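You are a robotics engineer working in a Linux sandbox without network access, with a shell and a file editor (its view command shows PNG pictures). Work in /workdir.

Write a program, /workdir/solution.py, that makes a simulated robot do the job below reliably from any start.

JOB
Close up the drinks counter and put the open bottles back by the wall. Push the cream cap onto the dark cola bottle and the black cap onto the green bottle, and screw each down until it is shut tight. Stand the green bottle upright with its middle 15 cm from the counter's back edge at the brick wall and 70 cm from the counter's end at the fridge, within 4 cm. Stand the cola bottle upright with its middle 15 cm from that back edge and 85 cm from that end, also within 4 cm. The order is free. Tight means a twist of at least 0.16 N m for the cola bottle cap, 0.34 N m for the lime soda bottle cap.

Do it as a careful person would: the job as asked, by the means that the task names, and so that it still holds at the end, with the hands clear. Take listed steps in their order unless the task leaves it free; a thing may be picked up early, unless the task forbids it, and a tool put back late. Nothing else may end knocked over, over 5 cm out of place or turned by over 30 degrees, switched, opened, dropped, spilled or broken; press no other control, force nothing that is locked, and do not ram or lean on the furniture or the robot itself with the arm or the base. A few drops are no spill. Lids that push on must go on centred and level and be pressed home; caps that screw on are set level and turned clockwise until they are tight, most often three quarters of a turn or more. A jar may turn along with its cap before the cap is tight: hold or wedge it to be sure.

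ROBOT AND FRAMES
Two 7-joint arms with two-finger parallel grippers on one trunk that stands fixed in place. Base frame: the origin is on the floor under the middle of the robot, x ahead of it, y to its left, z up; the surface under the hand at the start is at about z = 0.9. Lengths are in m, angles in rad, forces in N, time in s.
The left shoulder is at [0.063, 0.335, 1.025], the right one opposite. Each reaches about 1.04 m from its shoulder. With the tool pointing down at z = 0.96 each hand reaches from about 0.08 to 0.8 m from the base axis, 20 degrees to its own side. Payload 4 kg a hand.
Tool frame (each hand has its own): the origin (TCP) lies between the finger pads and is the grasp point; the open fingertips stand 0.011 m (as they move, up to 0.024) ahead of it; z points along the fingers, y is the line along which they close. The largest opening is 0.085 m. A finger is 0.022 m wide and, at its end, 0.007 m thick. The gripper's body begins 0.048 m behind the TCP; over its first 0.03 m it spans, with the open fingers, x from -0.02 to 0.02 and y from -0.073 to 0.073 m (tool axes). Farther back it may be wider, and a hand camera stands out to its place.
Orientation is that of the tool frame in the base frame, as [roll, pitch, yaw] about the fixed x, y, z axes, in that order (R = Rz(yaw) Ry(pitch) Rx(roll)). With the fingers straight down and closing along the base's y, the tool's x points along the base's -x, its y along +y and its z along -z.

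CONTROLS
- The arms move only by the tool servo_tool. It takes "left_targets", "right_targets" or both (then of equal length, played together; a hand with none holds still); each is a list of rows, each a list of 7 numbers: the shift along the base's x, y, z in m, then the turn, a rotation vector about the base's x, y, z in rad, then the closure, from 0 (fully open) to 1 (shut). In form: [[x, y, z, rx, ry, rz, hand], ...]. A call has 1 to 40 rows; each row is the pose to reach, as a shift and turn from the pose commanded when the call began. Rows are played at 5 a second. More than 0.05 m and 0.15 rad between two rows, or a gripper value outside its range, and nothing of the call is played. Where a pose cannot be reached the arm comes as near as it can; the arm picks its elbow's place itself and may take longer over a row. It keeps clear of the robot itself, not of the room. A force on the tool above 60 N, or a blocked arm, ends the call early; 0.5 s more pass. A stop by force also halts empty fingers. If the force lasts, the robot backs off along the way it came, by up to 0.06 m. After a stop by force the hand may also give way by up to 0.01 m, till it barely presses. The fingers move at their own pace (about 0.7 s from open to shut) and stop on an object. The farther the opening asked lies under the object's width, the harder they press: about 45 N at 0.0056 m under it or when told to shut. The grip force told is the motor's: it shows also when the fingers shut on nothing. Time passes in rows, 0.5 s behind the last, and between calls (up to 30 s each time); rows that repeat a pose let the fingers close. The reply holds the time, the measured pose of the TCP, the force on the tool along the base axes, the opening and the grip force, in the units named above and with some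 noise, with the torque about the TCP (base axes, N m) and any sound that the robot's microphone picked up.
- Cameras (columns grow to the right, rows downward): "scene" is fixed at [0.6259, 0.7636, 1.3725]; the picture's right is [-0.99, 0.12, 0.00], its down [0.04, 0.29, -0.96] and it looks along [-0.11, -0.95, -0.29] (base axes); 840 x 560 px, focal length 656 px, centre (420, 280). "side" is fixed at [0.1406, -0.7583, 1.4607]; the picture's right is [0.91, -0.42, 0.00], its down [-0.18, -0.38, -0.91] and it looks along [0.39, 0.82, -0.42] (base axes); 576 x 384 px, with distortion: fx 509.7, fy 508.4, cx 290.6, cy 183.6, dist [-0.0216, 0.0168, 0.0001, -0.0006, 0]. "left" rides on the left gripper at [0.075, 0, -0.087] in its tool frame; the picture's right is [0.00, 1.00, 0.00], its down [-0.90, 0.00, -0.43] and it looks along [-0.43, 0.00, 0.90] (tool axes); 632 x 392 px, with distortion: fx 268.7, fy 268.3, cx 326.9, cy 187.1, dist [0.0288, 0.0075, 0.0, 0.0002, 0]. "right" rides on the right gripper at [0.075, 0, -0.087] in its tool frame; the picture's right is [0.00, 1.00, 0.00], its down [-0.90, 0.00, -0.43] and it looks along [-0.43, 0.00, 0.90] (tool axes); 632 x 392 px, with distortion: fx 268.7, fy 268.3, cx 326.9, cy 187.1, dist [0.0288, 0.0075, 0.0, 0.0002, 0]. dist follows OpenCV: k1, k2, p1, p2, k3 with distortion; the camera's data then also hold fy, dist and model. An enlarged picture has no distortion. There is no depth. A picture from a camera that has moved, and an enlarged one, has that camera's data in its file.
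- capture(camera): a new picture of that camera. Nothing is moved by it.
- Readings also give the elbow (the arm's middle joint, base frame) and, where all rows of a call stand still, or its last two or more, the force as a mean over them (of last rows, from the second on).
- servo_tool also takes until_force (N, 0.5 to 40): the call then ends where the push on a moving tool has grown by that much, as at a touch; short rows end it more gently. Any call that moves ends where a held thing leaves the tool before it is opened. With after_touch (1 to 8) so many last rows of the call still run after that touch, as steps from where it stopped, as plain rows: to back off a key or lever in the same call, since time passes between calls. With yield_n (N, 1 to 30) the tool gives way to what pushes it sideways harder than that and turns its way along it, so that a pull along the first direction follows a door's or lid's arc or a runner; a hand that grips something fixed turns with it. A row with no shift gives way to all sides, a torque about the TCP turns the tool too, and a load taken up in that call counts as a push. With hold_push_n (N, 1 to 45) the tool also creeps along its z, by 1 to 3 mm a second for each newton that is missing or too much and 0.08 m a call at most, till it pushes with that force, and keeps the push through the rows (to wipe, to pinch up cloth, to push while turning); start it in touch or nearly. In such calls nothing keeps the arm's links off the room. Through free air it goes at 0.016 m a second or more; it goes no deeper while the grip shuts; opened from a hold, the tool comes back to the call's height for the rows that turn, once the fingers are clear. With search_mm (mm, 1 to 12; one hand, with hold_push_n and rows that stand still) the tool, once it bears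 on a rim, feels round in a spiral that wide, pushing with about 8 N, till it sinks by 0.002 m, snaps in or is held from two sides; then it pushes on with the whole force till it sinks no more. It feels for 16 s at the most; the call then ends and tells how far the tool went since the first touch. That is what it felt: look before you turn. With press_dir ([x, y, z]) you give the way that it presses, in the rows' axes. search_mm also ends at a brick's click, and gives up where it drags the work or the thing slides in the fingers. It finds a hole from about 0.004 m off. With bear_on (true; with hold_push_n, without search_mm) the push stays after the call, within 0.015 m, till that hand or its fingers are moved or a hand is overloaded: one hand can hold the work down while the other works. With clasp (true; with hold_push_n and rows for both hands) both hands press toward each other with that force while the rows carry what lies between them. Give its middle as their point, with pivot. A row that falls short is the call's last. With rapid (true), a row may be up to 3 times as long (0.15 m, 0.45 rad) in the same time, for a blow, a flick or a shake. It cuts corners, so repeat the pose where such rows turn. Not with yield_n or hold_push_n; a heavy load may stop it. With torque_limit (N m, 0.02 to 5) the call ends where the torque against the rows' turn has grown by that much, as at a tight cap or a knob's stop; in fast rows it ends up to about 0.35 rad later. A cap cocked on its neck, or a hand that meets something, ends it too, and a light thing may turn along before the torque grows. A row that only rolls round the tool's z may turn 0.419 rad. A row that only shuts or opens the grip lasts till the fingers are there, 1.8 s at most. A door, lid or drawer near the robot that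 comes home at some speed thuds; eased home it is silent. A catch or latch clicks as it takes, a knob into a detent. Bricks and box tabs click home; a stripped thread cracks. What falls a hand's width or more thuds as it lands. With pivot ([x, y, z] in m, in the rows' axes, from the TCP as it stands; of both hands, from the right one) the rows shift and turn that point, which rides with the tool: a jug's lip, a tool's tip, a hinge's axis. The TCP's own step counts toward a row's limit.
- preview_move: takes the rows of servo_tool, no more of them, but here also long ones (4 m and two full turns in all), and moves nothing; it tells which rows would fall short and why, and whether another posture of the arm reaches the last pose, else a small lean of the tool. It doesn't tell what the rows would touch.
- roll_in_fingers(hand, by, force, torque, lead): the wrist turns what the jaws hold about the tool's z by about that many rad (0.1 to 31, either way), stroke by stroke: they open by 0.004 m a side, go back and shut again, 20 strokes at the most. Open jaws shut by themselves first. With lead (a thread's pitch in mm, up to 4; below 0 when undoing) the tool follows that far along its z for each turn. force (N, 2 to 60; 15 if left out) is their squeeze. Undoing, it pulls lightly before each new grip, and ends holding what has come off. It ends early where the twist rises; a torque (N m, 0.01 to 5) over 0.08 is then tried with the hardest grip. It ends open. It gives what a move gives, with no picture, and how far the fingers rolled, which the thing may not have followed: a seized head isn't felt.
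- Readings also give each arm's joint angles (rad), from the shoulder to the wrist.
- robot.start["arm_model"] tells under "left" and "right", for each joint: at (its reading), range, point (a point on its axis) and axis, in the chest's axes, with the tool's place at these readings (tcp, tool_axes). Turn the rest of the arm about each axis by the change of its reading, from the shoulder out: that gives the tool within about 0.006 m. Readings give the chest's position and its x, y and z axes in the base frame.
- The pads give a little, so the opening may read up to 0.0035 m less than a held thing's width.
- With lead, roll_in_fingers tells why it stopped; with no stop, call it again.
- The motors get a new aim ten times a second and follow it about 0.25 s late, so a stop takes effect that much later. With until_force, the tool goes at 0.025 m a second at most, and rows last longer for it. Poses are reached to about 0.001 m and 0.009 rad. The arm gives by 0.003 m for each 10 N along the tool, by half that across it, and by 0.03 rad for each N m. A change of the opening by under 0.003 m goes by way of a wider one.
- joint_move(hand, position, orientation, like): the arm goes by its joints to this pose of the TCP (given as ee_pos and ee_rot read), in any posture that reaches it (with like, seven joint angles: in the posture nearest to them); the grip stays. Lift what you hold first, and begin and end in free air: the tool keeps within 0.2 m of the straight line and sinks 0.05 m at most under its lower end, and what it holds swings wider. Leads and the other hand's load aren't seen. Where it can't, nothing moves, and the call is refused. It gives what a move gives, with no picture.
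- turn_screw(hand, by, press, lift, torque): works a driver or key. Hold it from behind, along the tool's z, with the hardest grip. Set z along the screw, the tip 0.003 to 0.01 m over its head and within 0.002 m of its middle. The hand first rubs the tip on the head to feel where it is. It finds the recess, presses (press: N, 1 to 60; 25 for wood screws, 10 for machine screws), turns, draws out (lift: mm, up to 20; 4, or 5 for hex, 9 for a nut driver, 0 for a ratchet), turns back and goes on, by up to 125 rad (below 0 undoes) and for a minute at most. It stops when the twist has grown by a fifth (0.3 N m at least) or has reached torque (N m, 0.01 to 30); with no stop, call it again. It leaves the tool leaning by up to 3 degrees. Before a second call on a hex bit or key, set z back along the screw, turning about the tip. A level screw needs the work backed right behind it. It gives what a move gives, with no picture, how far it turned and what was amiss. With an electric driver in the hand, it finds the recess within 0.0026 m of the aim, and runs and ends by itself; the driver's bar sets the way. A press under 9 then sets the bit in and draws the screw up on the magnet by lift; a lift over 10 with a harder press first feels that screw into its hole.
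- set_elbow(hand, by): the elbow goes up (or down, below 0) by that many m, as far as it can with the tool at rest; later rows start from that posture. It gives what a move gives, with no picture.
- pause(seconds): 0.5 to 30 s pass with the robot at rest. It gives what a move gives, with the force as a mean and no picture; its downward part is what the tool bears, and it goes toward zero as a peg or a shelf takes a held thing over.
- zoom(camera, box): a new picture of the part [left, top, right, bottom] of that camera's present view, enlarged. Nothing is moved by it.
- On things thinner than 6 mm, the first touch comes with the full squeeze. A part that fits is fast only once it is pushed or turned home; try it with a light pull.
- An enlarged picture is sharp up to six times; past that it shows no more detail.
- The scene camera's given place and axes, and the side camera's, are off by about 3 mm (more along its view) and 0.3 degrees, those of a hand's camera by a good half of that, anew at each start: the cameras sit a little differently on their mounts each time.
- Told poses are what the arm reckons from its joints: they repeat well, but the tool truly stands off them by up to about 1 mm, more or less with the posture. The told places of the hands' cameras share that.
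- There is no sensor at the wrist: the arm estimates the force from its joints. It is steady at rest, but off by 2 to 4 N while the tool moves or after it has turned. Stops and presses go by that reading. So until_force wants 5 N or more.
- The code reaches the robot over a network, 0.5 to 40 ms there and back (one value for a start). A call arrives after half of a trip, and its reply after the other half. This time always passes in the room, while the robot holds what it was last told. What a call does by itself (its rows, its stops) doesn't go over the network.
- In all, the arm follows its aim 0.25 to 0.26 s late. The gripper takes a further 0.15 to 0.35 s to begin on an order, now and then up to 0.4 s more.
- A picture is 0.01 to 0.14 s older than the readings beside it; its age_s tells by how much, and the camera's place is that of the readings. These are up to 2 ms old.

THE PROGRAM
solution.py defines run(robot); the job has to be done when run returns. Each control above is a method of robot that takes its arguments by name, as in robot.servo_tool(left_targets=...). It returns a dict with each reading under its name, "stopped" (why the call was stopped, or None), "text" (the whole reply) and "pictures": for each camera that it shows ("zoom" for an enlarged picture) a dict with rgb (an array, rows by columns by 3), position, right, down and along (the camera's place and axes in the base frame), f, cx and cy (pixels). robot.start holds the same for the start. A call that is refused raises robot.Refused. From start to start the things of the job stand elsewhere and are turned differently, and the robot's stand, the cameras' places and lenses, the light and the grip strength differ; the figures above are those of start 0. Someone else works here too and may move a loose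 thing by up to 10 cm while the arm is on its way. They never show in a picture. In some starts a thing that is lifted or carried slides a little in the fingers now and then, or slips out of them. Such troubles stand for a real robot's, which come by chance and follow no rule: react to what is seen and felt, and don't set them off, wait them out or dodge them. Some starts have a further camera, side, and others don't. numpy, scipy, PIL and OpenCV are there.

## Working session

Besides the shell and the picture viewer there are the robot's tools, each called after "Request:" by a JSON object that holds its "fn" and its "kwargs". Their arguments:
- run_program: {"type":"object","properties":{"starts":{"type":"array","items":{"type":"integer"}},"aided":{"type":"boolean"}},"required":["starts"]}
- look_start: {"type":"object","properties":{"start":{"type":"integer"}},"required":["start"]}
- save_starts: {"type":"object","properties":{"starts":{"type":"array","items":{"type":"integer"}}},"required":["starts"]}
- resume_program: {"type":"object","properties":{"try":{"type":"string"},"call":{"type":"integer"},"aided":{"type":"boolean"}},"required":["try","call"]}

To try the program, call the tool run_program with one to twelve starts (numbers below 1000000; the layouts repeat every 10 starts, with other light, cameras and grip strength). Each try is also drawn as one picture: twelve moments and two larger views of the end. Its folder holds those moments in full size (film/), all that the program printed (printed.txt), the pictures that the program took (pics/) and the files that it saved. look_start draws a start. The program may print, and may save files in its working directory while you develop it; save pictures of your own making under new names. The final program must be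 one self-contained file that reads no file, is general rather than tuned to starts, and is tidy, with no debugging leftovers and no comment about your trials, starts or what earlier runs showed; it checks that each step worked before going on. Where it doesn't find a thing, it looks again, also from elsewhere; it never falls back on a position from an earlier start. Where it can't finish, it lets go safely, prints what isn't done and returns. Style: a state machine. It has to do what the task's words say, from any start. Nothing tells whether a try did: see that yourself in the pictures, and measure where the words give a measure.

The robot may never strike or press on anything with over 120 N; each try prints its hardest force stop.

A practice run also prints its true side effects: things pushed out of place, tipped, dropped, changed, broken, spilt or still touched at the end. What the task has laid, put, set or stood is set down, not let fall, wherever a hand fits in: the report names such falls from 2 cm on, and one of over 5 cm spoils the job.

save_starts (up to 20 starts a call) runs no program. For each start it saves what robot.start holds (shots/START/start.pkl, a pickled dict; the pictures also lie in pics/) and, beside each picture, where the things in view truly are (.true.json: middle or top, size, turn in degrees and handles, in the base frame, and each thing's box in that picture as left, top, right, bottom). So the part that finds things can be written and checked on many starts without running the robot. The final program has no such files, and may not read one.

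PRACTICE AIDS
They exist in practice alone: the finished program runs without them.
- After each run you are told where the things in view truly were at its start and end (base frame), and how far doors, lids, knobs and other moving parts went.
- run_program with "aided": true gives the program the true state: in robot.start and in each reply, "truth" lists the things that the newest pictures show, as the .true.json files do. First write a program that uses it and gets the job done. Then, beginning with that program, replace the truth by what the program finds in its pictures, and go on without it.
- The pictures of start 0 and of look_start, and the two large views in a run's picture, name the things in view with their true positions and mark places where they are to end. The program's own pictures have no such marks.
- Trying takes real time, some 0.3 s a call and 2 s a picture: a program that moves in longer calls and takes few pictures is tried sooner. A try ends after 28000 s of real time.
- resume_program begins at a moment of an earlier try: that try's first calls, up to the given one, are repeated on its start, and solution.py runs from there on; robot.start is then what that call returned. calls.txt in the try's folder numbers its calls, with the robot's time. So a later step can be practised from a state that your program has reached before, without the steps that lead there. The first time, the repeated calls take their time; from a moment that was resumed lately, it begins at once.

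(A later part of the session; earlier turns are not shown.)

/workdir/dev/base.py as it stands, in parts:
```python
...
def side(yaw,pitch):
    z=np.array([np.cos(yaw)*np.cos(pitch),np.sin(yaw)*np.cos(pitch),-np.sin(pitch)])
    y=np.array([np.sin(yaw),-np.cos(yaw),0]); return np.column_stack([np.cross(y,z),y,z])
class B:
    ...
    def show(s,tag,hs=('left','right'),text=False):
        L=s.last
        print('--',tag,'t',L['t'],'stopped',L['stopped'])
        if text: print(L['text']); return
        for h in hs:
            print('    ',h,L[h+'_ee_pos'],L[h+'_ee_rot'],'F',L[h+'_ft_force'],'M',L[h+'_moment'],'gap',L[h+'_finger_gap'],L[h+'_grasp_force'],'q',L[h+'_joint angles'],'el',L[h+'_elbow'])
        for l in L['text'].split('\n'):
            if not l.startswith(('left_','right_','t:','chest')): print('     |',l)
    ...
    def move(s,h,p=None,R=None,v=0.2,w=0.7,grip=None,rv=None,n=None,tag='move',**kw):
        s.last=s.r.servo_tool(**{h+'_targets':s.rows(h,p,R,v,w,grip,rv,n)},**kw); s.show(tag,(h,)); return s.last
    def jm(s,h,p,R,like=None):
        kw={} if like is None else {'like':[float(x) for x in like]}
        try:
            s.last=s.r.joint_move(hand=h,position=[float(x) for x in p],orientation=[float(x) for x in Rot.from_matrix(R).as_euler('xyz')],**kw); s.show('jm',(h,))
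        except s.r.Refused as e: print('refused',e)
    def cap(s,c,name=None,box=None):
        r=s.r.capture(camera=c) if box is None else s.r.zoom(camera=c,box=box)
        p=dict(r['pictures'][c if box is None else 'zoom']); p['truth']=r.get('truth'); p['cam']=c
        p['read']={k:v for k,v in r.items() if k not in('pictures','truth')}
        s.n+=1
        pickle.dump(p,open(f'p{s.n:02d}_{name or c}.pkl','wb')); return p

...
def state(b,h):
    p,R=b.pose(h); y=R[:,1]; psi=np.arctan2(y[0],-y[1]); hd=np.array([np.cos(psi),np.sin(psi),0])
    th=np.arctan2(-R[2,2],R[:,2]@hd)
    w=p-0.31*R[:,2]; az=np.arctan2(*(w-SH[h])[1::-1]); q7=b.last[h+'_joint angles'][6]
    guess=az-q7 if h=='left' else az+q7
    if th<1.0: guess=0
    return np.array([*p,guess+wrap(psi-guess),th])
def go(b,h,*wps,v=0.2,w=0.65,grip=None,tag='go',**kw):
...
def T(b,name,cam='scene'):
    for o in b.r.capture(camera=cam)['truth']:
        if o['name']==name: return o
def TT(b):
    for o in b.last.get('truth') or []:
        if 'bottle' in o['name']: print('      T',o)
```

```bash
cd /workdir; grep -v "joints allow" runs/005_start0/printed.txt | cut -c1-250 | head -40; cat > tmp/pm.py <<'E'
import pickle,sys,glob,numpy as np,cv2,os
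# montage of pickled pictures: pm.py out cols scale files...
out,cols,W=sys.argv[1],int(sys.argv[2]),int(sys.argv[3]); ims=[]
for f in sys.argv[4:]:
    im=pickle.load(open(f,'rb'))['rgb'][:,:,::-1].copy() if f.endswith('pkl') else cv2.imread(f)
    H=int(W*392/632); s=min(W/im.shape[1],H/im.shape[0])
    im=cv2.resize(im,None,fx=s,fy=s,interpolation=cv2.INTER_AREA); o=np.zeros((H,W,3),np.uint8); o[:im.shape[0],:im.shape[1]]=im[:H,:W]
    cv2.putText(o,f.split('/')[1][-9:]+' '+os.path.basename(f)[:-4],(5,16),0,0.5,(0,255,255),1); ims.append(o)
while len(ims)%cols: ims.append(ims[0]*0)
cv2.imwrite(out,np.vstack([np.hstack(ims[i:i+cols]) for i in range(0,len(ims),cols)]))
E
python3 tmp/pm.py tmp/a.png 3 632 runs/005_start0/p*.pkl
```

```text
[ 0.3587      0.1145      1.2071     -3.14218531  1.57079633] [ 0.3261     -0.1876      1.2073      3.141       1.57079633]
-- go t 5.0 stopped None
     right [0.3909, -0.3306, 1.2185] [3.141, -0.089, 0.379] F [-2.3, 0.8, -1.6] M [-0.28, -0.77, -0.29] gap 0.0851 0.1 q [0.36, -0.007, 0.396, 1.316, -0.033, 1.751, 0.408] el [0.0621, -0.3359, 1.4461]
-- go t 6.1 stopped None
     right [0.4007, -0.3498, 1.2197] [3.141, -0.101, -0.007] F [-2.4, 0.8, -2.2] M [-0.47, -1.04, -0.36] gap 0.0851 0.1 q [0.335, 0.005, 0.408, 1.302, -0.009, 1.733, 0.065] el [0.0659, -0.334, 1.4459]
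-- go t 8.3 stopped None
     right [0.4495, -0.5005, 1.2506] [-3.14, -0.766, -0.792] F [-3.3, 0.8, -0.4] M [-0.37, -0.89, -0.05] gap 0.0851 0.1 q [0.218, -0.187, 0.225, 1.642, 0.607, 1.15, -0.876] el [-0.0141, -0.3519, 1.4379]
-- go t 10.0 stopped None
     right [0.4004, -0.5496, 1.2203] [3.135, -0.769, -1.4] F [-2.2, -0.1, -1.7] M [-0.52, -0.79, 0.05] gap 0.0851 0.1 q [0.126, -0.024, 0.147, 1.604, 0.766, 1.436, -1.438] el [0.051, -0.3368, 1.445]
-- go t 13.1 stopped None
     right [0.5191, -0.1998, 1.2491] [3.14, -1.227, 0.0] F [-1.1, -0.5, -1.5] M [-0.18, -0.88, -0.15] gap 0.0851 0.1 q [0.469, -0.216, -0.141, 2.049, 1.314, 0.578, -1.531] el [-0.019, -0.376, 1.4358]
-- go t 18.1 stopped None
     left [0.3953, 0.2781, 1.2185] [-3.14, -0.086, -0.377] F [-2.9, -0.7, -1.2] M [0.23, -0.15, 0.14] gap 0.0851 0.0 q [0.314, 0.019, 0.188, 1.29, -0.024, 1.751, 0.244] el [0.0698, 0.3321, 1.445]
-- go t 19.2 stopped None
     left [0.4, 0.2997, 1.2198] [3.142, -0.103, 0.0] F [-3.1, -1.1, -0.1] M [0.32, -0.26, 0.15] gap 0.0851 0.0 q [0.295, 0.009, 0.204, 1.299, 0.007, 1.731, -0.089] el [0.0661, 0.334, 1.4459]
-- go t 21.8 stopped None
     left [0.5197, 0.1506, 1.2494] [3.136, -1.215, 0.009] F [-4.1, -1.1, 1.5] M [-0.06, 0.36, 0.19] gap 0.0851 0.0 q [0.03, -0.154, -0.654, 1.957, 1.23, 0.63, -1.536] el [-0.0079, 0.339, 1.44]
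-- go t 24.6 stopped None
     right [0.4004, -0.2999, 1.2006] [-3.138, 0.0, 0.005] F [-2.9, 0.4, -1.8] M [-0.24, -0.83, -0.15] gap 0.0851 0.1 q [0.67, 0.079, 0.667, 1.297, -0.052, 1.784, -0.012] el [0.0931, -0.3118, 1.4441]
-- go t 28.8 stopped None
     left [0.517, 0.1976, 1.2012] [-3.14, -1.077, -1.305] F [-0.7, 0.8, 1.3] M [0.02, 0.42, -0.06] gap 0.0851 0.1 q [2.04, -1.101, 1.091, 1.62, 0.464, 1.042, 0.599] el [0.236, 0.6579, 1.22]
-- go t 30.4 stopped None
     left [0.5152, 0.1974, 1.0501] [-3.138, -1.321, -1.306] F [-1.9, 0.4, 2.4] M [0.07, 0.52, 0.16] gap 0.0851 0.1 q [1.976, -1.546, 1.281, 1.984, 0.67, 0.681, 0.759] el [0.2351, 0.713, 1.041]
-- go t 31.4 stopped None
     left [0.5211, 0.1783, 0.9801] [-3.138, -1.323, -1.307] F [-2.5, -0.6, 0.7] M [-0.05, 0.36, 0.28] gap 0.0851 0.0 q [2.004, -1.649, 1.426, 2.028, 0.78, 0.586, 0.817] el [0.246, 0.7068, 0.998]
-- go t 33.7 stopped None
     left [0.5405, 0.1117, 0.979] [-3.14, -1.321, -1.299] F [-1.3, 0.3, 2.2] M [0.1, 0.47, 0.06] gap 0.0851 0.1 q [2.161, -1.557, 1.52, 2.03, 0.845, 0.377, 0.717] el [0.3041, 0.673, 1.0369]
-- close t 35.7 stopped None
     left [0.54, 0.1118, 0.979] [-3.141, -1.319, -1.297] F [-0.3, 0.9, 0.2] M [-0.17, 0.26, -0.01] gap 0.0557 44.6 q [2.161, -1.557, 1.52, 2.032, 0.845, 0.379, 0.717] el [0.3041, 0.673, 1.0369]
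      T {'name': 'cola bottle', 'centre': [0.54, 0.111, 0.988], 'size': [0.058, 0.058, 0.175], 'yaw': 59.0, 'tilt': 0, 'foot_top_z': [0.9, 1.075]}
      T {'name': 'lime soda bottle', 'centre': [0.599, -0.095, 0.998], 'size': [0.053, 0.053, 0.196], 'yaw': 37.0, 'tilt': 0, 'foot_top_z': [0.9, 1.096]}
      T {'name': 'cola bottle cap', 'centre': [0.41, 0.09, 0.907], 'size': [0.032, 0.032, 0.015], 'yaw': -90.0, 'tilt': 0, 'foot_top_z': [0.9, 0.915]}
      T {'name': 'lime soda bottle cap', 'centre': [0.41, -0.27, 0.907], 'size': [0.032, 0.032, 0.015], 'yaw': -90.0, 'tilt': 0, 'foot_top_z': [0.9, 0.915]}
-- go t 36.8 stopped None
     left [0.5398, 0.1105, 0.996] [3.124, -1.318, -1.28] F [-1.6, 2.4, 1.4] M [-0.09, 0.37, -0.14] gap 0.0557 22.8 q [2.164, -1.522, 1.492, 2.026, 0.82, 0.387, 0.693] el [0.304, 0.672, 1.0519]
-- weigh t 38.3 stopped None
     left [0.5397, 0.1106, 0.996] [3.131, -1.318, -1.286] F [-2.3, 2.6, 2.8] M [-0.1, 0.28, -0.05] gap 0.0552 44.4 q [2.164, -1.522, 1.492, 2.026, 0.822, 0.387, 0.695] el [0.304, 0.6719, 1.0512]
     right [0.4003, -0.2997, 1.2004] [-3.141, 0.005, 0.004] F [-1.2, 0.5, -4.1] M [-0.17, -0.65, -0.21] gap 0.0851 0.1 q [0.668, 0.084, 0.665, 1.292, -0.052, 1.789, -0.012] el [0.0948, -0.311, 1.4438]
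      T {'name': 'cola bottle', 'centre': [0.539, 0.11, 0.988], 'size': [0.058, 0.058, 0.175], 'yaw': 60.0, 'tilt': 0, 'foot_top_z': [0.9, 1.075]}
      T {'name': 'lime soda bottle', 'centre': [0.599, -0.095, 0.998], 'size': [0.053, 0.053, 0.196], 'yaw': 37.0, 'tilt': 0, 'foot_top_z': [0.9, 1.096]}
```

View /workdir/tmp/a.png

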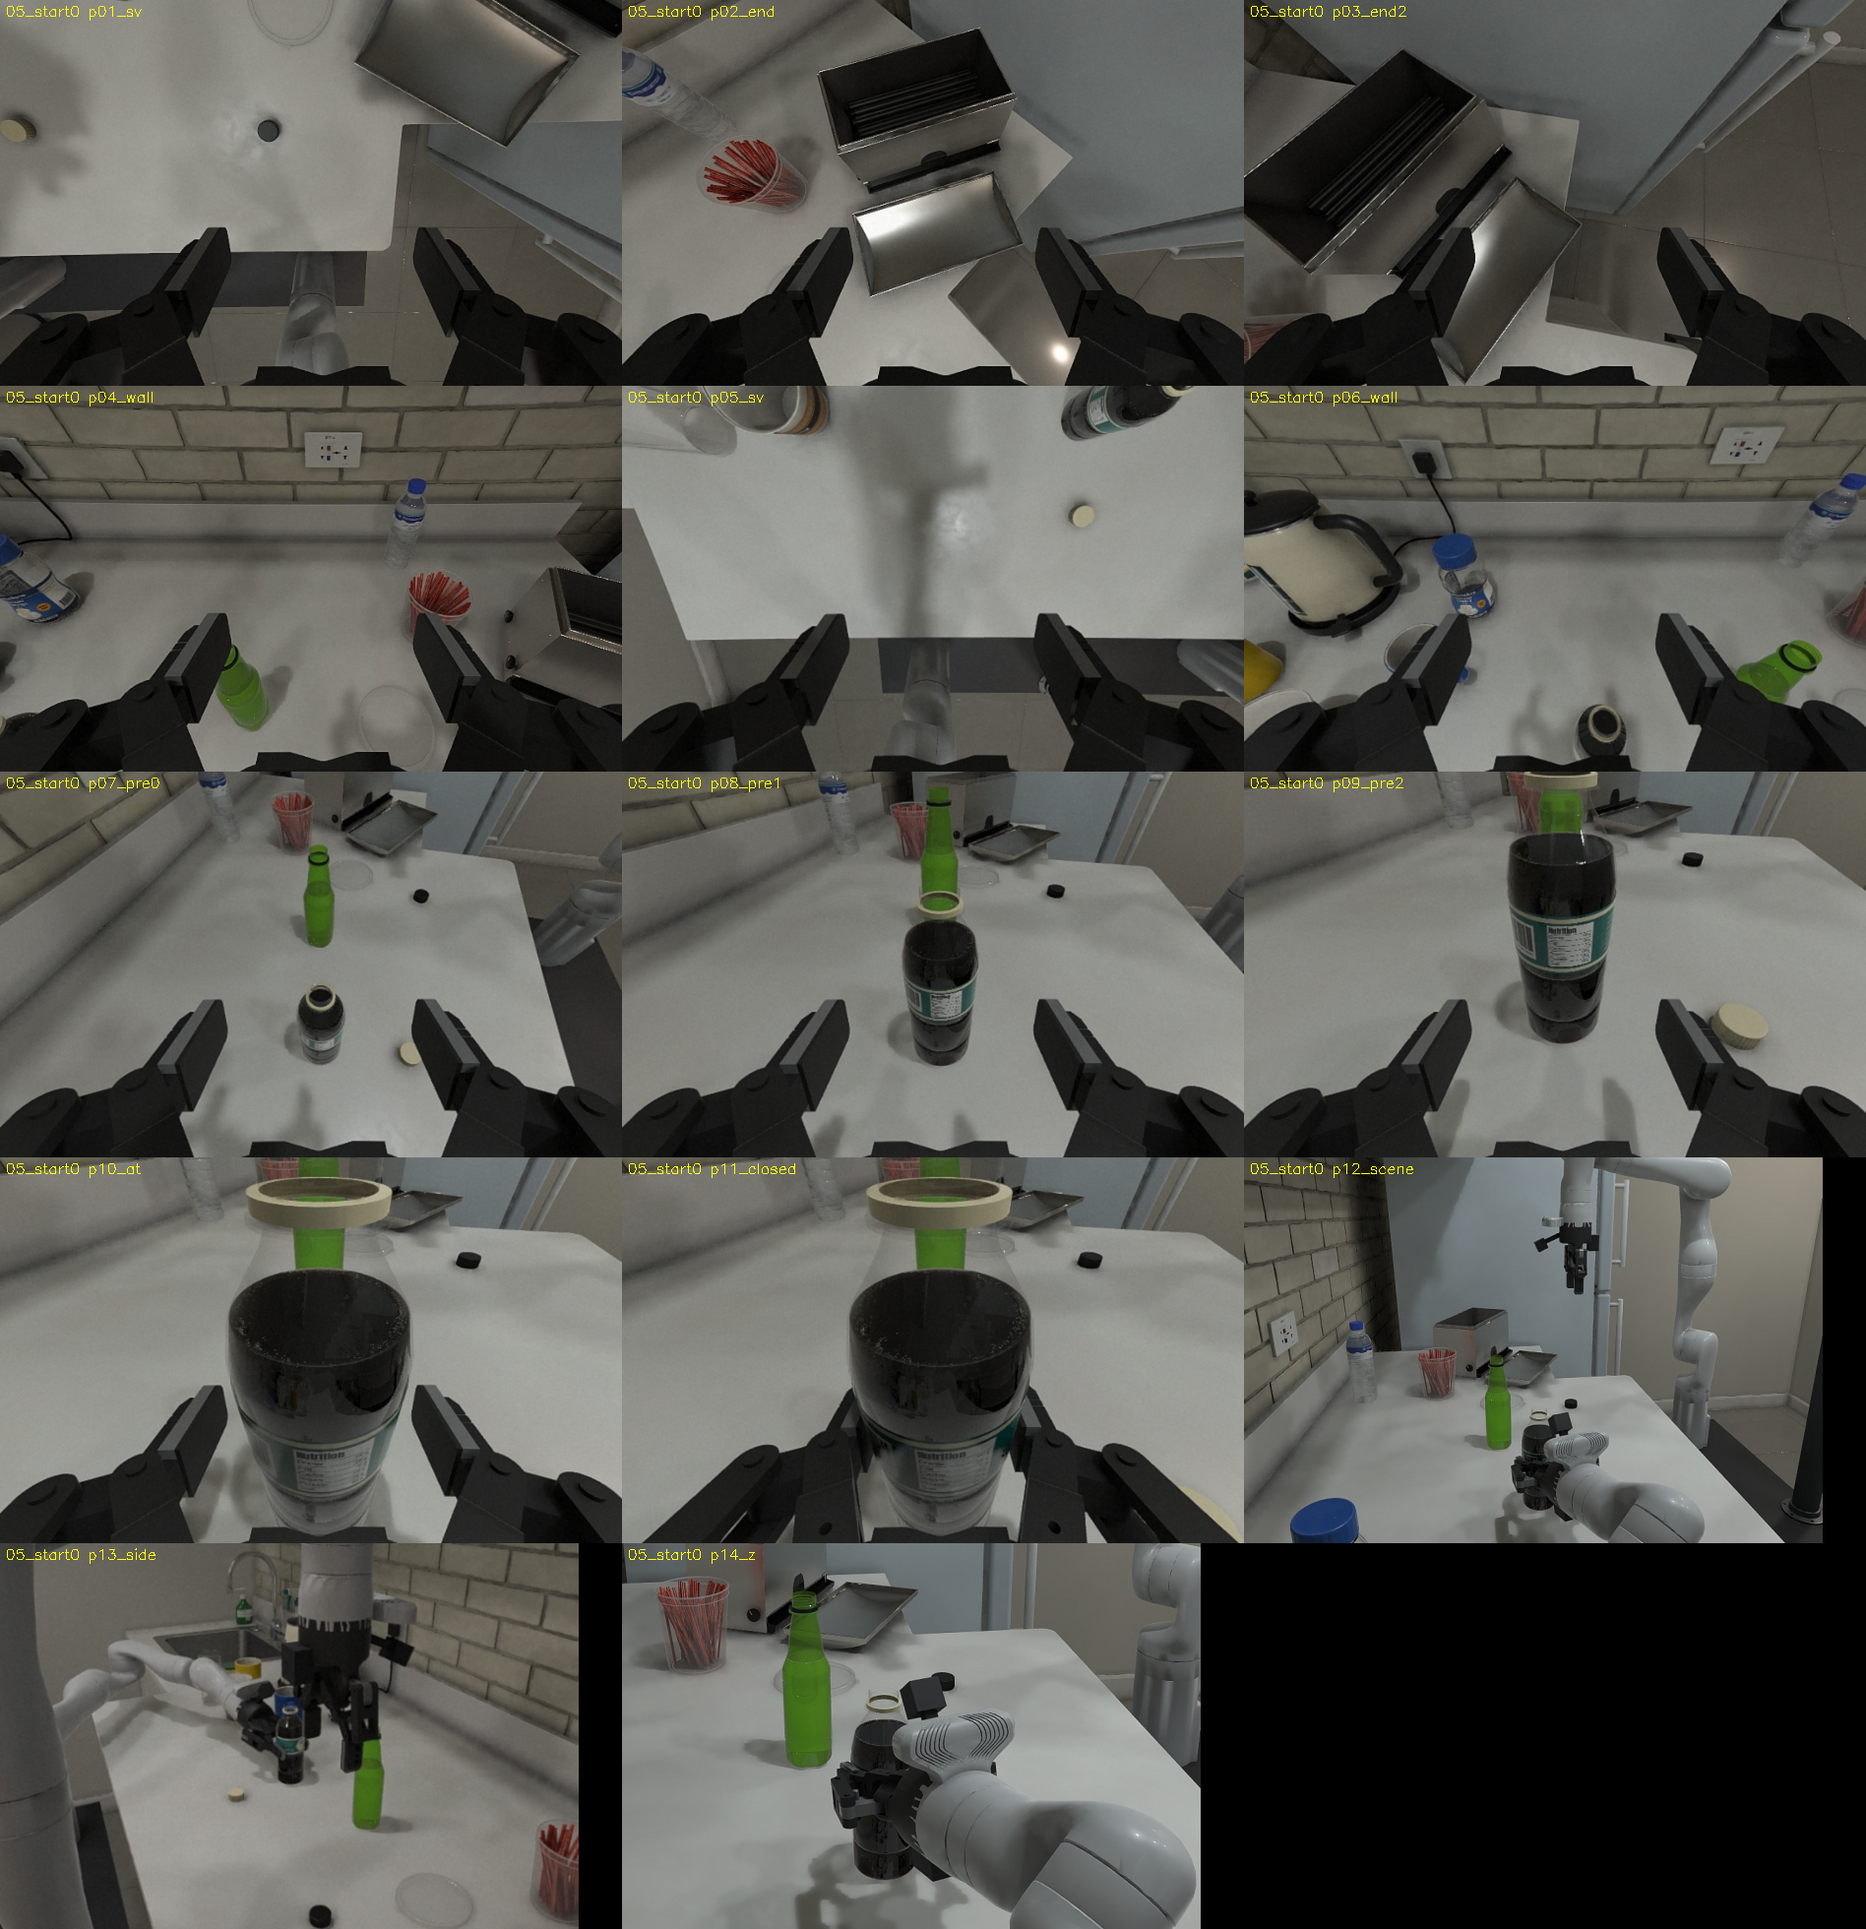

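```bash
cd /workdir; cat > dev/e3.py <<'E'
def steps(b,h,t,n,log):
    s=state(b,h); t=np.array(t,float)
    for k in range(1,n+1):
        go(b,h,s+(t-s)*k/n); log.append((h,s+(t-s)*k/n,b.last[h+'_joint angles'],b.last[h+'_elbow']))
def run(robot):
    b=B(robot); H=np.pi/2; log=[]
    go(b,'right',[0.35,-0.45,1.22,0.0,H-0.1])
    go(b,'left',[0.40,0.3,1.22,0.0,H-0.1])
    print('=====A')
    steps(b,'left',[0.52,0.15,1.25,0.0,0.35],4,log)
    print('=====B')
    steps(b,'left',[0.517,0.197,1.2,-1.3,0.5],10,log)
    print('=====C')
    b.last=robot.set_elbow(hand='left',by=0.4); b.show('elbow',('left',))
    b.move('left',n=10)
    steps(b,'left',[0.517,0.0,1.2,-1.3,0.25],4,log)
    print('=====D')
    steps(b,'left',[0.9,0.0,1.2,-0.3,0.25],8,log)
    print('=====E')
    steps(b,'left',[0.55,0.0,1.2,-0.8,0.25],8,log)
    print('=====F')
    b.jm('left',[0.55,0,1.2],side(-0.8,0.25),like=[0.6,-0.2,0,2.0,0,0.1,0])
    b.jm('left',[0.40,0.3,1.22],side(0,H),like=[0.1,0.0,0,1.3,0,1.8,0])
    pickle.dump(log,open('log.pkl','wb'))
E
cat dev/base.py dev/e3.py > solution.py
```

```text
(no output)
```

Request:
{"fn": "run_program", "kwargs": {"starts": [0], "aided": true}}

```text
start 0: the program ran to its end; ended at 71 s after 42 calls; force stops 0; side effects: none; picture: runs/006_start0/film.png
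truly, at the start (base frame, m): cola bottle middle [0.54, 0.111, 0.987], turned 59.0 degrees; lime soda bottle middle [0.599, -0.095, 0.998], turned 37.0 degrees; counter top [0.61, 0.137, 0.9], turned -90.0 degrees; cola bottle cap middle [0.41, 0.09, 0.907], turned -90.0 degrees; lime soda bottle cap middle [0.41, -0.27, 0.907], turned -90.0 degrees; stirrer tub lid middle [0.579, -0.311, 0.904], turned -90.0 degrees
truly, at the end (base frame, m): cola bottle middle [0.54, 0.111, 0.987], turned 59.0 degrees; lime soda bottle middle [0.599, -0.095, 0.998], turned 37.0 degrees; counter top [0.61, 0.137, 0.9], turned -90.0 degrees; straw dispenser lid middle [0.503, -0.538, 0.914], turned -117.0 degrees; paper cup middle [0.55, 0.48, 0.956], turned -90.0 degrees; lime soda bottle cap middle [0.41, -0.27, 0.907], turned -90.0 degrees; cola bottle cap middle [0.41, 0.09, 0.907], turned -90.0 degrees; mug middle [0.65, 0.35, 0.947], turned -110.0 degrees; stirrer tub lid middle [0.579, -0.311, 0.904], turned -90.0 degrees; tall glass middle [0.52, 0.61, 0.975], turned -90.0 degrees; front dispenser knob middle [0.609, -0.627, 0.931], turned to 0.0 degrees (shut 0.0, open 165.0); coffee jar lid middle [0.8, 0.335, 1.053], turned -90.0 degrees; coffee stirrer middle [0.71, -0.405, 0.96], turned 160.0 degrees; straw dispenser middle [0.654, -0.65, 0.978], turned -116.0 degrees
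truly, parts that move: front dispenser knob turns from 0 (shut) to 165 (open) degrees: 0 at the start, 0 to 0 on the way, 0 at the end
ol's z of: [0.524, -6.283]
-- go t 47.6 stopped None
     left [0.7398, 0.0035, 1.1988] [3.119, -1.328, -0.607] F [-3.1, 0.0, 2.2] M [0.13, 0.48, 0.19] gap 0.0851 0.1 q [2.99, -0.497, 2.484, 1.593, -2.508, 0.175, 2.843] el [0.258, 0.343, 1.396]
     | left joints allow a turn about the tool's z of: [0.524, -6.283]
-- go t 49.1 stopped None
     left [0.7082, 0.0013, 1.1991] [-3.114, -1.319, -0.691] F [-4.0, -0.8, 1.9] M [0.05, 0.57, 0.51] gap 0.0851 0.0 q [2.955, -0.44, 2.461, 1.676, -2.414, 0.202, 2.749] el [0.2351, 0.3459, 1.4069]
     | left joints allow a turn about the tool's z of: [0.524, -6.283]
-- go t 49.9 stopped None
     left [0.6753, 0.0012, 1.1997] [3.123, -1.318, -0.668] F [-3.0, 0.8, 2.3] M [0.03, 0.62, 0.13] gap 0.0851 0.1 q [2.901, -0.379, 2.416, 1.765, -2.393, 0.237, 2.705] el [0.211, 0.35, 1.4171]
     | left joints allow a turn about the tool's z of: [0.524, -6.283]
-- go t 50.8 stopped None
     left [0.6449, 0.0009, 1.1993] [3.14, -1.323, -0.71] F [-3.0, 0.3, 2.3] M [0.16, 0.57, 0.18] gap 0.0851 0.2 q [2.857, -0.321, 2.386, 1.852, -2.379, 0.291, 2.683] el [0.1882, 0.35, 1.425]
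     | left joints allow a turn about the tool's z of: [0.524, -6.283]
-- go t 51.7 stopped None
     left [0.6132, 0.0002, 1.2] [-3.116, -1.318, -0.77] F [-2.4, -0.5, 3.2] M [0.28, 0.58, 0.08] gap 0.0851 0.1 q [2.768, -0.264, 2.306, 1.923, -2.311, 0.316, 2.613] el [0.164, 0.3529, 1.4319]
     | left joints allow a turn about the tool's z of: [0.698, -6.283]
-- go t 52.9 stopped None
     left [0.5817, 0.0013, 1.1995] [3.14, -1.321, -0.775] F [-2.6, -0.2, 2.0] M [0.06, 0.56, 0.14] gap 0.0851 0.1 q [2.67, -0.202, 2.232, 2.0, -2.243, 0.377, 2.527] el [0.138, 0.352, 1.438]
     | left joints allow a turn about the tool's z of: [0.698, -6.283]
-- go t 53.7 stopped None
     left [0.5502, -0.0007, 1.2001] [3.129, -1.321, -0.787] F [-4.2, 0.7, 1.6] M [0.18, 0.48, 0.3] gap 0.0851 0.0 q [2.588, -0.119, 2.176, 2.068, -2.185, 0.435, 2.431] el [0.1061, 0.34, 1.4431]
     | left joints allow a turn about the tool's z of: [0.698, -6.283]
=====F
-- jm t 63.4 stopped None
     left [0.5507, 0.0009, 1.1994] [-3.124, -1.325, -0.815] F [-1.5, -0.6, 1.2] M [0.06, 0.51, 0.1] gap 0.0851 0.0 q [-0.183, 0.131, -0.627, 2.03, 0.892, -0.424, -0.674] el [0.1091, 0.3461, 1.4421]
-- jm t 71.4 stopped None
     left [0.3999, 0.3, 1.2205] [3.138, 0.0, 0.0] F [-0.2, 0.7, -1.9] M [0.27, 0.28, 0.09] gap 0.0851 0.1 q [0.162, 0.089, 0.096, 1.204, -0.012, 1.848, -0.07] el [0.0991, 0.3291, 1.4439]
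```

```bash
cd /workdir; grep -v "joints allow" runs/006_start0/printed.txt | sed 's/F \[.*gap [0-9.]* [0-9.]*//' | grep -v "^-- go" | cut -c1-250
```

```text
     right [0.3474, -0.4185, 1.2185] [-3.14, -0.086, 0.379]  q [0.169, -0.075, 0.476, 1.374, -0.021, 1.77, 0.681] el [0.0331, -0.3409, 1.4451]
     right [0.3493, -0.4502, 1.2199] [3.141, -0.101, -0.003]  q [0.108, -0.066, 0.497, 1.363, -0.007, 1.742, 0.384] el [0.0359, -0.339, 1.4449]
     left [0.3947, 0.2777, 1.2181] [3.141, -0.09, -0.375]  q [0.314, 0.014, 0.188, 1.297, -0.026, 1.744, 0.244] el [0.068, 0.3329, 1.4461]
     left [0.4002, 0.3004, 1.2202] [3.138, -0.1, 0.0]  q [0.291, 0.012, 0.208, 1.293, 0.003, 1.738, -0.084] el [0.068, 0.3329, 1.4461]
=====A
     left [0.4304, 0.263, 1.2278] [-3.131, -0.375, 0.002]  q [0.372, -0.096, 0.093, 1.436, 0.12, 1.443, -0.274] el [0.0252, 0.35, 1.4441]
     left [0.4601, 0.2249, 1.2348] [3.138, -0.663, -0.007]  q [0.449, -0.187, -0.002, 1.628, 0.297, 1.103, -0.496] el [-0.0078, 0.369, 1.438]
     left [0.49, 0.1868, 1.2426] [3.142, -0.941, 0.004]  q [0.391, -0.201, -0.209, 1.805, 0.637, 0.81, -0.888] el [-0.017, 0.368, 1.4372]
     left [0.5204, 0.1511, 1.2492] [-3.136, -1.218, -0.005]  q [0.086, -0.148, -0.606, 1.962, 1.25, 0.635, -1.545] el [-0.005, 0.3421, 1.4402]
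=====B
     left [0.5199, 0.1551, 1.245] [3.135, -1.204, -0.124]  q [0.11, -0.211, -0.426, 2.018, 1.119, 0.374, -1.326] el [-0.0301, 0.346, 1.4359]
     left [0.5187, 0.1601, 1.2393] [3.14, -1.192, -0.26]  q [0.33, -0.237, -0.11, 2.063, 0.855, 0.201, -0.935] el [-0.0329, 0.367, 1.4339]
     left [0.5202, 0.1656, 1.2347] [-3.128, -1.175, -0.401]  q [0.838, -0.281, 0.401, 2.077, 0.616, 0.175, -0.527] el [-0.012, 0.419, 1.4301]
     left [0.5188, 0.1686, 1.2297] [3.136, -1.157, -0.515]  q [1.262, -0.4, 0.778, 2.068, 0.538, 0.223, -0.276] el [0.018, 0.484, 1.414]
     left [0.5184, 0.1746, 1.2241] [3.128, -1.145, -0.64]  q [1.522, -0.562, 0.967, 2.037, 0.55, 0.318, -0.106] el [0.0572, 0.55, 1.3841]
     left [0.5182, 0.1782, 1.2206] [-3.129, -1.131, -0.789]  q [1.67, -0.705, 1.033, 1.984, 0.569, 0.438, 0.028] el [0.095, 0.596, 1.3493]
     left [0.519, 0.1836, 1.2144] [-3.141, -1.11, -0.907]  q [1.798, -0.848, 1.063, 1.902, 0.569, 0.599, 0.169] el [0.139, 0.6318, 1.307]
     left [0.5176, 0.188, 1.209] [3.128, -1.107, -1.03]  q [1.892, -0.974, 1.066, 1.826, 0.555, 0.744, 0.305] el [0.1769, 0.6549, 1.2659]
     left [0.5164, 0.1915, 1.2055] [-3.138, -1.082, -1.173]  q [1.976, -1.051, 1.063, 1.726, 0.534, 0.904, 0.433] el [0.2109, 0.6601, 1.2391]
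     left [0.5176, 0.1976, 1.2005] [-3.135, -1.074, -1.309]  q [2.056, -1.122, 1.063, 1.62, 0.511, 1.059, 0.56] el [0.2438, 0.659, 1.2121]
=====C
-- elbow t 30.0 stopped None
     left [0.5178, 0.1974, 1.1998] [-3.133, -1.072, -1.309]  q [2.189, -0.302, 2.375, 1.62, -0.894, 1.346, 1.754] el [0.1431, 0.4191, 1.4279]
     | left hand out of reach, approached as far as the arm can: row 1
-- move t 32.5 stopped None
     left [0.5178, 0.1975, 1.1997] [-3.133, -1.072, -1.309]  q [2.187, -0.302, 2.374, 1.62, -0.892, 1.344, 1.754] el [0.1431, 0.4191, 1.4279]
     left [0.5175, 0.1487, 1.1999] [3.131, -1.133, -1.293]  q [2.244, -0.291, 2.344, 1.695, -0.984, 1.248, 1.78] el [0.1459, 0.411, 1.4292]
     left [0.5183, 0.0994, 1.2001] [-3.137, -1.197, -1.303]  q [2.307, -0.291, 2.3, 1.768, -1.093, 1.124, 1.836] el [0.1501, 0.4049, 1.429]
     left [0.5161, 0.0485, 1.1997] [-3.137, -1.256, -1.309]  q [2.398, -0.311, 2.262, 1.82, -1.201, 1.005, 1.901] el [0.1619, 0.402, 1.4269]
     left [0.5177, 0.0008, 1.2002] [3.128, -1.321, -1.288]  q [2.492, -0.358, 2.217, 1.855, -1.328, 0.871, 1.995] el [0.1832, 0.404, 1.4208]
=====D
     left [0.565, 0.0003, 1.1998] [-3.133, -1.326, -1.185]  q [2.559, -0.389, 2.241, 1.819, -1.4, 0.724, 2.014] el [0.1981, 0.402, 1.416]
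     left [0.6135, 0.0002, 1.2] [3.135, -1.314, -1.04]  q [2.635, -0.421, 2.265, 1.761, -1.447, 0.56, 1.998] el [0.2138, 0.3971, 1.4112]
     left [0.6606, 0.0006, 1.2004] [-3.138, -1.326, -0.932]  q [2.71, -0.473, 2.279, 1.702, -1.56, 0.407, 2.08] el [0.2372, 0.3939, 1.4019]
     left [0.709, -0.0, 1.2005] [-3.136, -1.322, -0.806]  q [2.812, -0.52, 2.316, 1.614, -1.709, 0.244, 2.183] el [0.259, 0.381, 1.3921]
     left [0.7572, 0.0014, 1.2] [3.142, -1.319, -0.674]  q [2.979, -0.548, 2.48, 1.508, -1.974, 0.161, 2.36] el [0.2751, 0.348, 1.3859]
     left [0.7949, 0.0007, 1.1999] [3.14, -1.319, -0.581]  q [3.054, -0.606, 2.505, 1.401, -2.679, 0.066, 3.046] el [0.2971, 0.3341, 1.373]
     | left hand out of reach, approached as far as the arm can: row 2 (row 2: joint 1, 7 at its end (1 is at the shoulder); short by 0.009 m and 0.035 rad)
     left [0.7984, 0.0017, 1.1996] [3.138, -1.32, -0.571]  q [3.067, -0.606, 2.525, 1.395, -2.684, 0.068, 3.039] el [0.297, 0.331, 1.373]
     | left hand out of reach, approached as far as the arm can: row 1 (row 1: joint 1, 7 at its end (1 is at the shoulder); short by 0.025 m and 0.07 rad)
     left [0.8023, 0.003, 1.1987] [3.138, -1.32, -0.571]  q [3.061, -0.618, 2.517, 1.382, -2.674, 0.061, 3.039] el [0.3009, 0.3318, 1.37]
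     | left hand out of reach, approached as far as the arm can: row 1 (row 1: joint 1, 7 at its end (1 is at the shoulder); short by 0.03 m and 0.087 rad)
=====E
     left [0.7699, 0.0025, 1.1989] [3.126, -1.312, -0.583]  q [3.019, -0.557, 2.48, 1.485, -2.653, 0.093, 3.005] el [0.2801, 0.34, 1.384]
     left [0.7398, 0.0035, 1.1988] [3.119, -1.328, -0.607]  q [2.99, -0.497, 2.484, 1.593, -2.508, 0.175, 2.843] el [0.258, 0.343, 1.396]
     left [0.7082, 0.0013, 1.1991] [-3.114, -1.319, -0.691]  q [2.955, -0.44, 2.461, 1.676, -2.414, 0.202, 2.749] el [0.2351, 0.3459, 1.4069]
     left [0.6753, 0.0012, 1.1997] [3.123, -1.318, -0.668]  q [2.901, -0.379, 2.416, 1.765, -2.393, 0.237, 2.705] el [0.211, 0.35, 1.4171]
     left [0.6449, 0.0009, 1.1993] [3.14, -1.323, -0.71]  q [2.857, -0.321, 2.386, 1.852, -2.379, 0.291, 2.683] el [0.1882, 0.35, 1.425]
     left [0.6132, 0.0002, 1.2] [-3.116, -1.318, -0.77]  q [2.768, -0.264, 2.306, 1.923, -2.311, 0.316, 2.613] el [0.164, 0.3529, 1.4319]
     left [0.5817, 0.0013, 1.1995] [3.14, -1.321, -0.775]  q [2.67, -0.202, 2.232, 2.0, -2.243, 0.377, 2.527] el [0.138, 0.352, 1.438]
     left [0.5502, -0.0007, 1.2001] [3.129, -1.321, -0.787]  q [2.588, -0.119, 2.176, 2.068, -2.185, 0.435, 2.431] el [0.1061, 0.34, 1.4431]
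=====F
-- jm t 63.4 stopped None
     left [0.5507, 0.0009, 1.1994] [-3.124, -1.325, -0.815]  q [-0.183, 0.131, -0.627, 2.03, 0.892, -0.424, -0.674] el [0.1091, 0.3461, 1.4421]
-- jm t 71.4 stopped None
     left [0.3999, 0.3, 1.2205] [3.138, 0.0, 0.0]  q [0.162, 0.089, 0.096, 1.204, -0.012, 1.848, -0.07] el [0.0991, 0.3291, 1.4439]
```

```bash
cd /workdir; cat > dev/kin.py <<'E'
import numpy as np
from scipy.spatial.transform import Rotation as Rot
class Arm:
    def __init__(s,m,chest):
        s.at=np.array(m['at']); s.lo,s.hi=np.array(m['range']).T
        s.pt=np.array(m['point'])+chest; s.ax=np.array(m['axis']); s.ax/=np.linalg.norm(s.ax,axis=1)[:,None]
        s.tcp=np.array(m['tcp'])+chest; s.R0=np.array(m['tool_axes']).T
    def fk(s,q):
        R=np.eye(3); t=np.zeros(3); P=[];A=[]
        Rs=Rot.from_rotvec(s.ax*(q-s.at)[:,None]).as_matrix()
        for i in range(7):
            P.append(R@s.pt[i]+t); A.append(R@s.ax[i])
            t=t+R@(s.pt[i]-Rs[i]@s.pt[i]); R=R@Rs[i]
        return R@s.tcp+t,R@s.R0,np.array(P),np.array(A)
    def ik(s,q,p,R,lam=0.02,wr=1.0,it=30):
        q=q.copy()
        for _ in range(it):
            pp,RR,P,A=s.fk(q)
            e=np.r_[p-pp,wr*Rot.from_matrix(R@RR.T).as_rotvec()]
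            if np.linalg.norm(e)<1e-4: break
            J=np.vstack([np.cross(A,pp-P).T,wr*A.T])
            q=np.clip(q+J.T@np.linalg.solve(J@J.T+lam**2*np.eye(6),e),s.lo,s.hi)
        return q
E
cat > tmp/t1.py <<'E'
import sys,pickle; sys.path.insert(0,'dev')
from base import *; from kin import *
np.set_printoptions(precision=3,suppress=True,linewidth=200)
d=pickle.load(open('shots/0/start.pkl','rb')); A=Arm(d['arm_model']['left'],np.array(d['chest position']))
log=pickle.load(open('runs/006_start0/log.pkl','rb'))
for a,b in((0,14),(14,23)):
  q=np.array(log[a][2])
  for i in range(a+1,b):
    for k in range(1,5):
        u=log[i-1][1]+(log[i][1]-log[i-1][1])*k/4
        q=A.ik(q,u[:3],side(*u[3:]))
    print(q,np.array(log[i][2]),A.fk(q)[2][3],log[i][3])
E
python3 tmp/t1.py
```

```text
[ 0.403 -0.183 -0.04   1.623  0.291  1.108 -0.495] [ 0.449 -0.187 -0.002  1.628  0.297  1.103 -0.496] [-0.008  0.365  1.439] [-0.0078, 0.369, 1.438]
[ 0.353 -0.204 -0.232  1.805  0.618  0.799 -0.867] [ 0.391 -0.201 -0.209  1.805  0.637  0.81  -0.888] [-0.019  0.365  1.437] [-0.017, 0.368, 1.4372]
[ 0.2   -0.14  -0.517  1.965  1.276  0.663 -1.567] [ 0.086 -0.148 -0.606  1.962  1.25   0.635 -1.545] [0.001 0.348 1.441] [-0.005, 0.3421, 1.4402]
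[ 0.203 -0.204 -0.357  2.022  1.163  0.399 -1.362] [ 0.11  -0.211 -0.426  2.018  1.119  0.374 -1.326] [-0.024  0.353  1.437] [-0.0301, 0.346, 1.4359]
[ 0.387 -0.235 -0.068  2.059  0.908  0.221 -0.984] [ 0.33  -0.237 -0.11   2.063  0.855  0.201 -0.935] [-0.029  0.372  1.434] [-0.0329, 0.367, 1.4339]
[ 0.867 -0.287  0.422  2.079  0.657  0.18  -0.568] [ 0.838 -0.281  0.401  2.077  0.616  0.175 -0.527] [-0.011  0.423  1.429] [-0.012, 0.419, 1.4301]
[ 1.28  -0.408  0.79   2.071  0.589  0.225 -0.32 ] [ 1.262 -0.4    0.778  2.068  0.538  0.223 -0.276] [0.02  0.488 1.413] [0.018, 0.484, 1.414]
[ 1.53  -0.565  0.963  2.037  0.602  0.323 -0.158] [ 1.522 -0.562  0.967  2.037  0.55   0.318 -0.106] [0.059 0.551 1.383] [0.0572, 0.55, 1.3841]
[ 1.691 -0.725  1.03   1.981  0.618  0.456 -0.015] [ 1.67  -0.705  1.033  1.984  0.569  0.438  0.028] [0.101 0.602 1.344] [0.095, 0.596, 1.3493]
[ 1.81  -0.869  1.048  1.909  0.618  0.606  0.126] [ 1.798 -0.848  1.063  1.902  0.569  0.599  0.169] [0.144 0.637 1.301] [0.139, 0.6318, 1.307]
[ 1.906 -0.986  1.048  1.823  0.601  0.762  0.266] [ 1.892 -0.974  1.066  1.826  0.555  0.744  0.305] [0.183 0.656 1.262] [0.1769, 0.6549, 1.2659]
[ 1.991 -1.076  1.043  1.727  0.577  0.918  0.399] [ 1.976 -1.051  1.063  1.726  0.534  0.904  0.433] [0.218 0.662 1.23 ] [0.2109, 0.6601, 1.2391]
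[ 2.07  -1.141  1.04   1.621  0.549  1.073  0.524] [ 2.056 -1.122  1.063  1.62   0.511  1.059  0.56 ] [0.25  0.66  1.205] [0.2438, 0.659, 1.2121]
[ 2.31  -0.291  2.301  1.769 -1.092  1.126  1.834] [ 2.307 -0.291  2.3    1.768 -1.093  1.124  1.836] [0.15  0.405 1.43 ] [0.1501, 0.4049, 1.429]
[ 2.392 -0.312  2.256  1.823 -1.204  0.999  1.901] [ 2.398 -0.311  2.262  1.82  -1.201  1.005  1.901] [0.162 0.403 1.427] [0.1619, 0.402, 1.4269]
[ 2.49  -0.356  2.211  1.86  -1.332  0.864  1.999] [ 2.492 -0.358  2.217  1.855 -1.328  0.871  1.995] [0.182 0.404 1.421] [0.1832, 0.404, 1.4208]
[ 2.555 -0.389  2.237  1.815 -1.387  0.72   1.999] [ 2.559 -0.389  2.241  1.819 -1.4    0.724  2.014] [0.198 0.403 1.416] [0.1981, 0.402, 1.416]
[ 2.63  -0.426  2.259  1.764 -1.457  0.564  2.017] [ 2.635 -0.421  2.265  1.761 -1.447  0.56   1.998] [0.216 0.399 1.41 ] [0.2138, 0.3971, 1.4112]
[ 2.713 -0.471  2.28   1.699 -1.549  0.401  2.065] [ 2.71  -0.473  2.279  1.702 -1.56   0.407  2.08 ] [0.237 0.393 1.402] [0.2372, 0.3939, 1.4019]
[ 2.811 -0.521  2.316  1.616 -1.714  0.247  2.187] [ 2.812 -0.52   2.316  1.614 -1.709  0.244  2.183] [0.259 0.382 1.392] [0.259, 0.381, 1.3921]
[ 2.988 -0.544  2.493  1.508 -1.976  0.168  2.355] [ 2.979 -0.548  2.48   1.508 -1.974  0.161  2.36 ] [0.274 0.346 1.387] [0.2751, 0.348, 1.3859]
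```

```bash
cd /workdir; cat >> dev/kin.py <<'E'
    def post(s,p,R):
        w=p-0.31*R[:,2]-s.pt[1]; az=np.arctan2(w[1],w[0]); best=None
        for q5,q6 in ((0,1.5),(0,-1),(1,-1),(-1,-1)):
          for q7 in (0,2,-2):
            q=np.array([az*s.ax[0][2],0.5,0,1.6,q5,q6,q7])
            for _ in range(40):
                pp,RR,P,A=s.fk(q); e=np.r_[p-pp,Rot.from_matrix(R@RR.T).as_rotvec()]
                if np.linalg.norm(e)<1e-4: break
                J=np.vstack([np.cross(A,pp-P).T,A.T]); J[:,2]=0
                dq=J.T@np.linalg.solve(J@J.T+1e-3*np.eye(6),e); q=np.clip(q+dq*min(1,0.5/np.abs(dq).max()),s.lo,s.hi)
            if np.linalg.norm(e)<1e-3 and abs(q[4])<1.7: return q
E
cat > dev/e4.py <<'E'
def run(robot):
    b=B(robot); H=np.pi/2
    AR={h:Arm(robot.start['arm_model'][h],np.array(robot.start['chest position'])) for h in('left','right')}
    def jm(h,u):
        q=AR[h].post(np.array(u[:3]),side(*u[3:])); print('like',q); b.jm(h,u[:3],side(*u[3:]),q)
    tr={o['name']:o for o in robot.start['truth']}
    g=np.array(tr['lime soda bottle']['centre']); psi=-0.6; th=0.12
    hd=np.array([np.cos(psi),np.sin(psi)])
    c=np.array(tr['lime soda bottle cap']['centre'])
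    jm('right',[c[0],c[1]-0.05,1.2,2.4,H])
    jm('left',[*(g[:2]-0.09*hd),1.2,psi,th]); b.cap('left','pre0')
    go(b,'left',[*(g[:2]-0.09*hd),1.07,psi,th]); b.cap('left','pre1')
    go(b,'left',[*(g[:2]-0.06*hd),0.98,psi,th]); b.cap('left','pre2'); TT(b)
    g=np.array(T(b,'lime soda bottle')['centre'])
    go(b,'left',[*(g[:2]),0.98,psi,th],v=0.08)
    b.move('left',grip=1.0,tag='close'); b.cap('left','closed'); TT(b)
    go(b,'right',[c[0],c[1],1.05,2.4,H]); b.cap('right','cap0')
    go(b,'right',[c[0],c[1],0.96,2.4,H],grip=0.3); b.cap('right','cap1'); TT(b)
    c=np.array(T(b,'lime soda bottle cap','right')['centre'])
    go(b,'right',[c[0],c[1],0.96,2.4,H],[c[0],c[1],0.925,2.4,H],v=0.06); b.cap('right','cap2')
    b.move('right',grip=1.0,tag='close'); b.cap('right','cap3'); TT(b)
    go(b,'right',[c[0],c[1],1.15,2.4,H]); b.cap('right','cap4'); TT(b)
    g=np.array(T(b,'lime soda bottle')['centre'])
    go(b,'right',[g[0]+0.03,g[1]-0.03,1.15,2.4,H]); b.cap('right','neck0'); TT(b)
    go(b,'right',[g[0],g[1],1.15,2.4,H]); b.cap('right','neck1'); TT(b)
    go(b,'right',[g[0],g[1],1.128,2.4,H]); b.cap('right','neck2'); b.cap('left','neck2L'); b.cap('scene','z',[320,240,420,320]);TT(b)
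E
cat dev/base.py dev/kin.py dev/e4.py > solution.py
```

```text
(no output)
```

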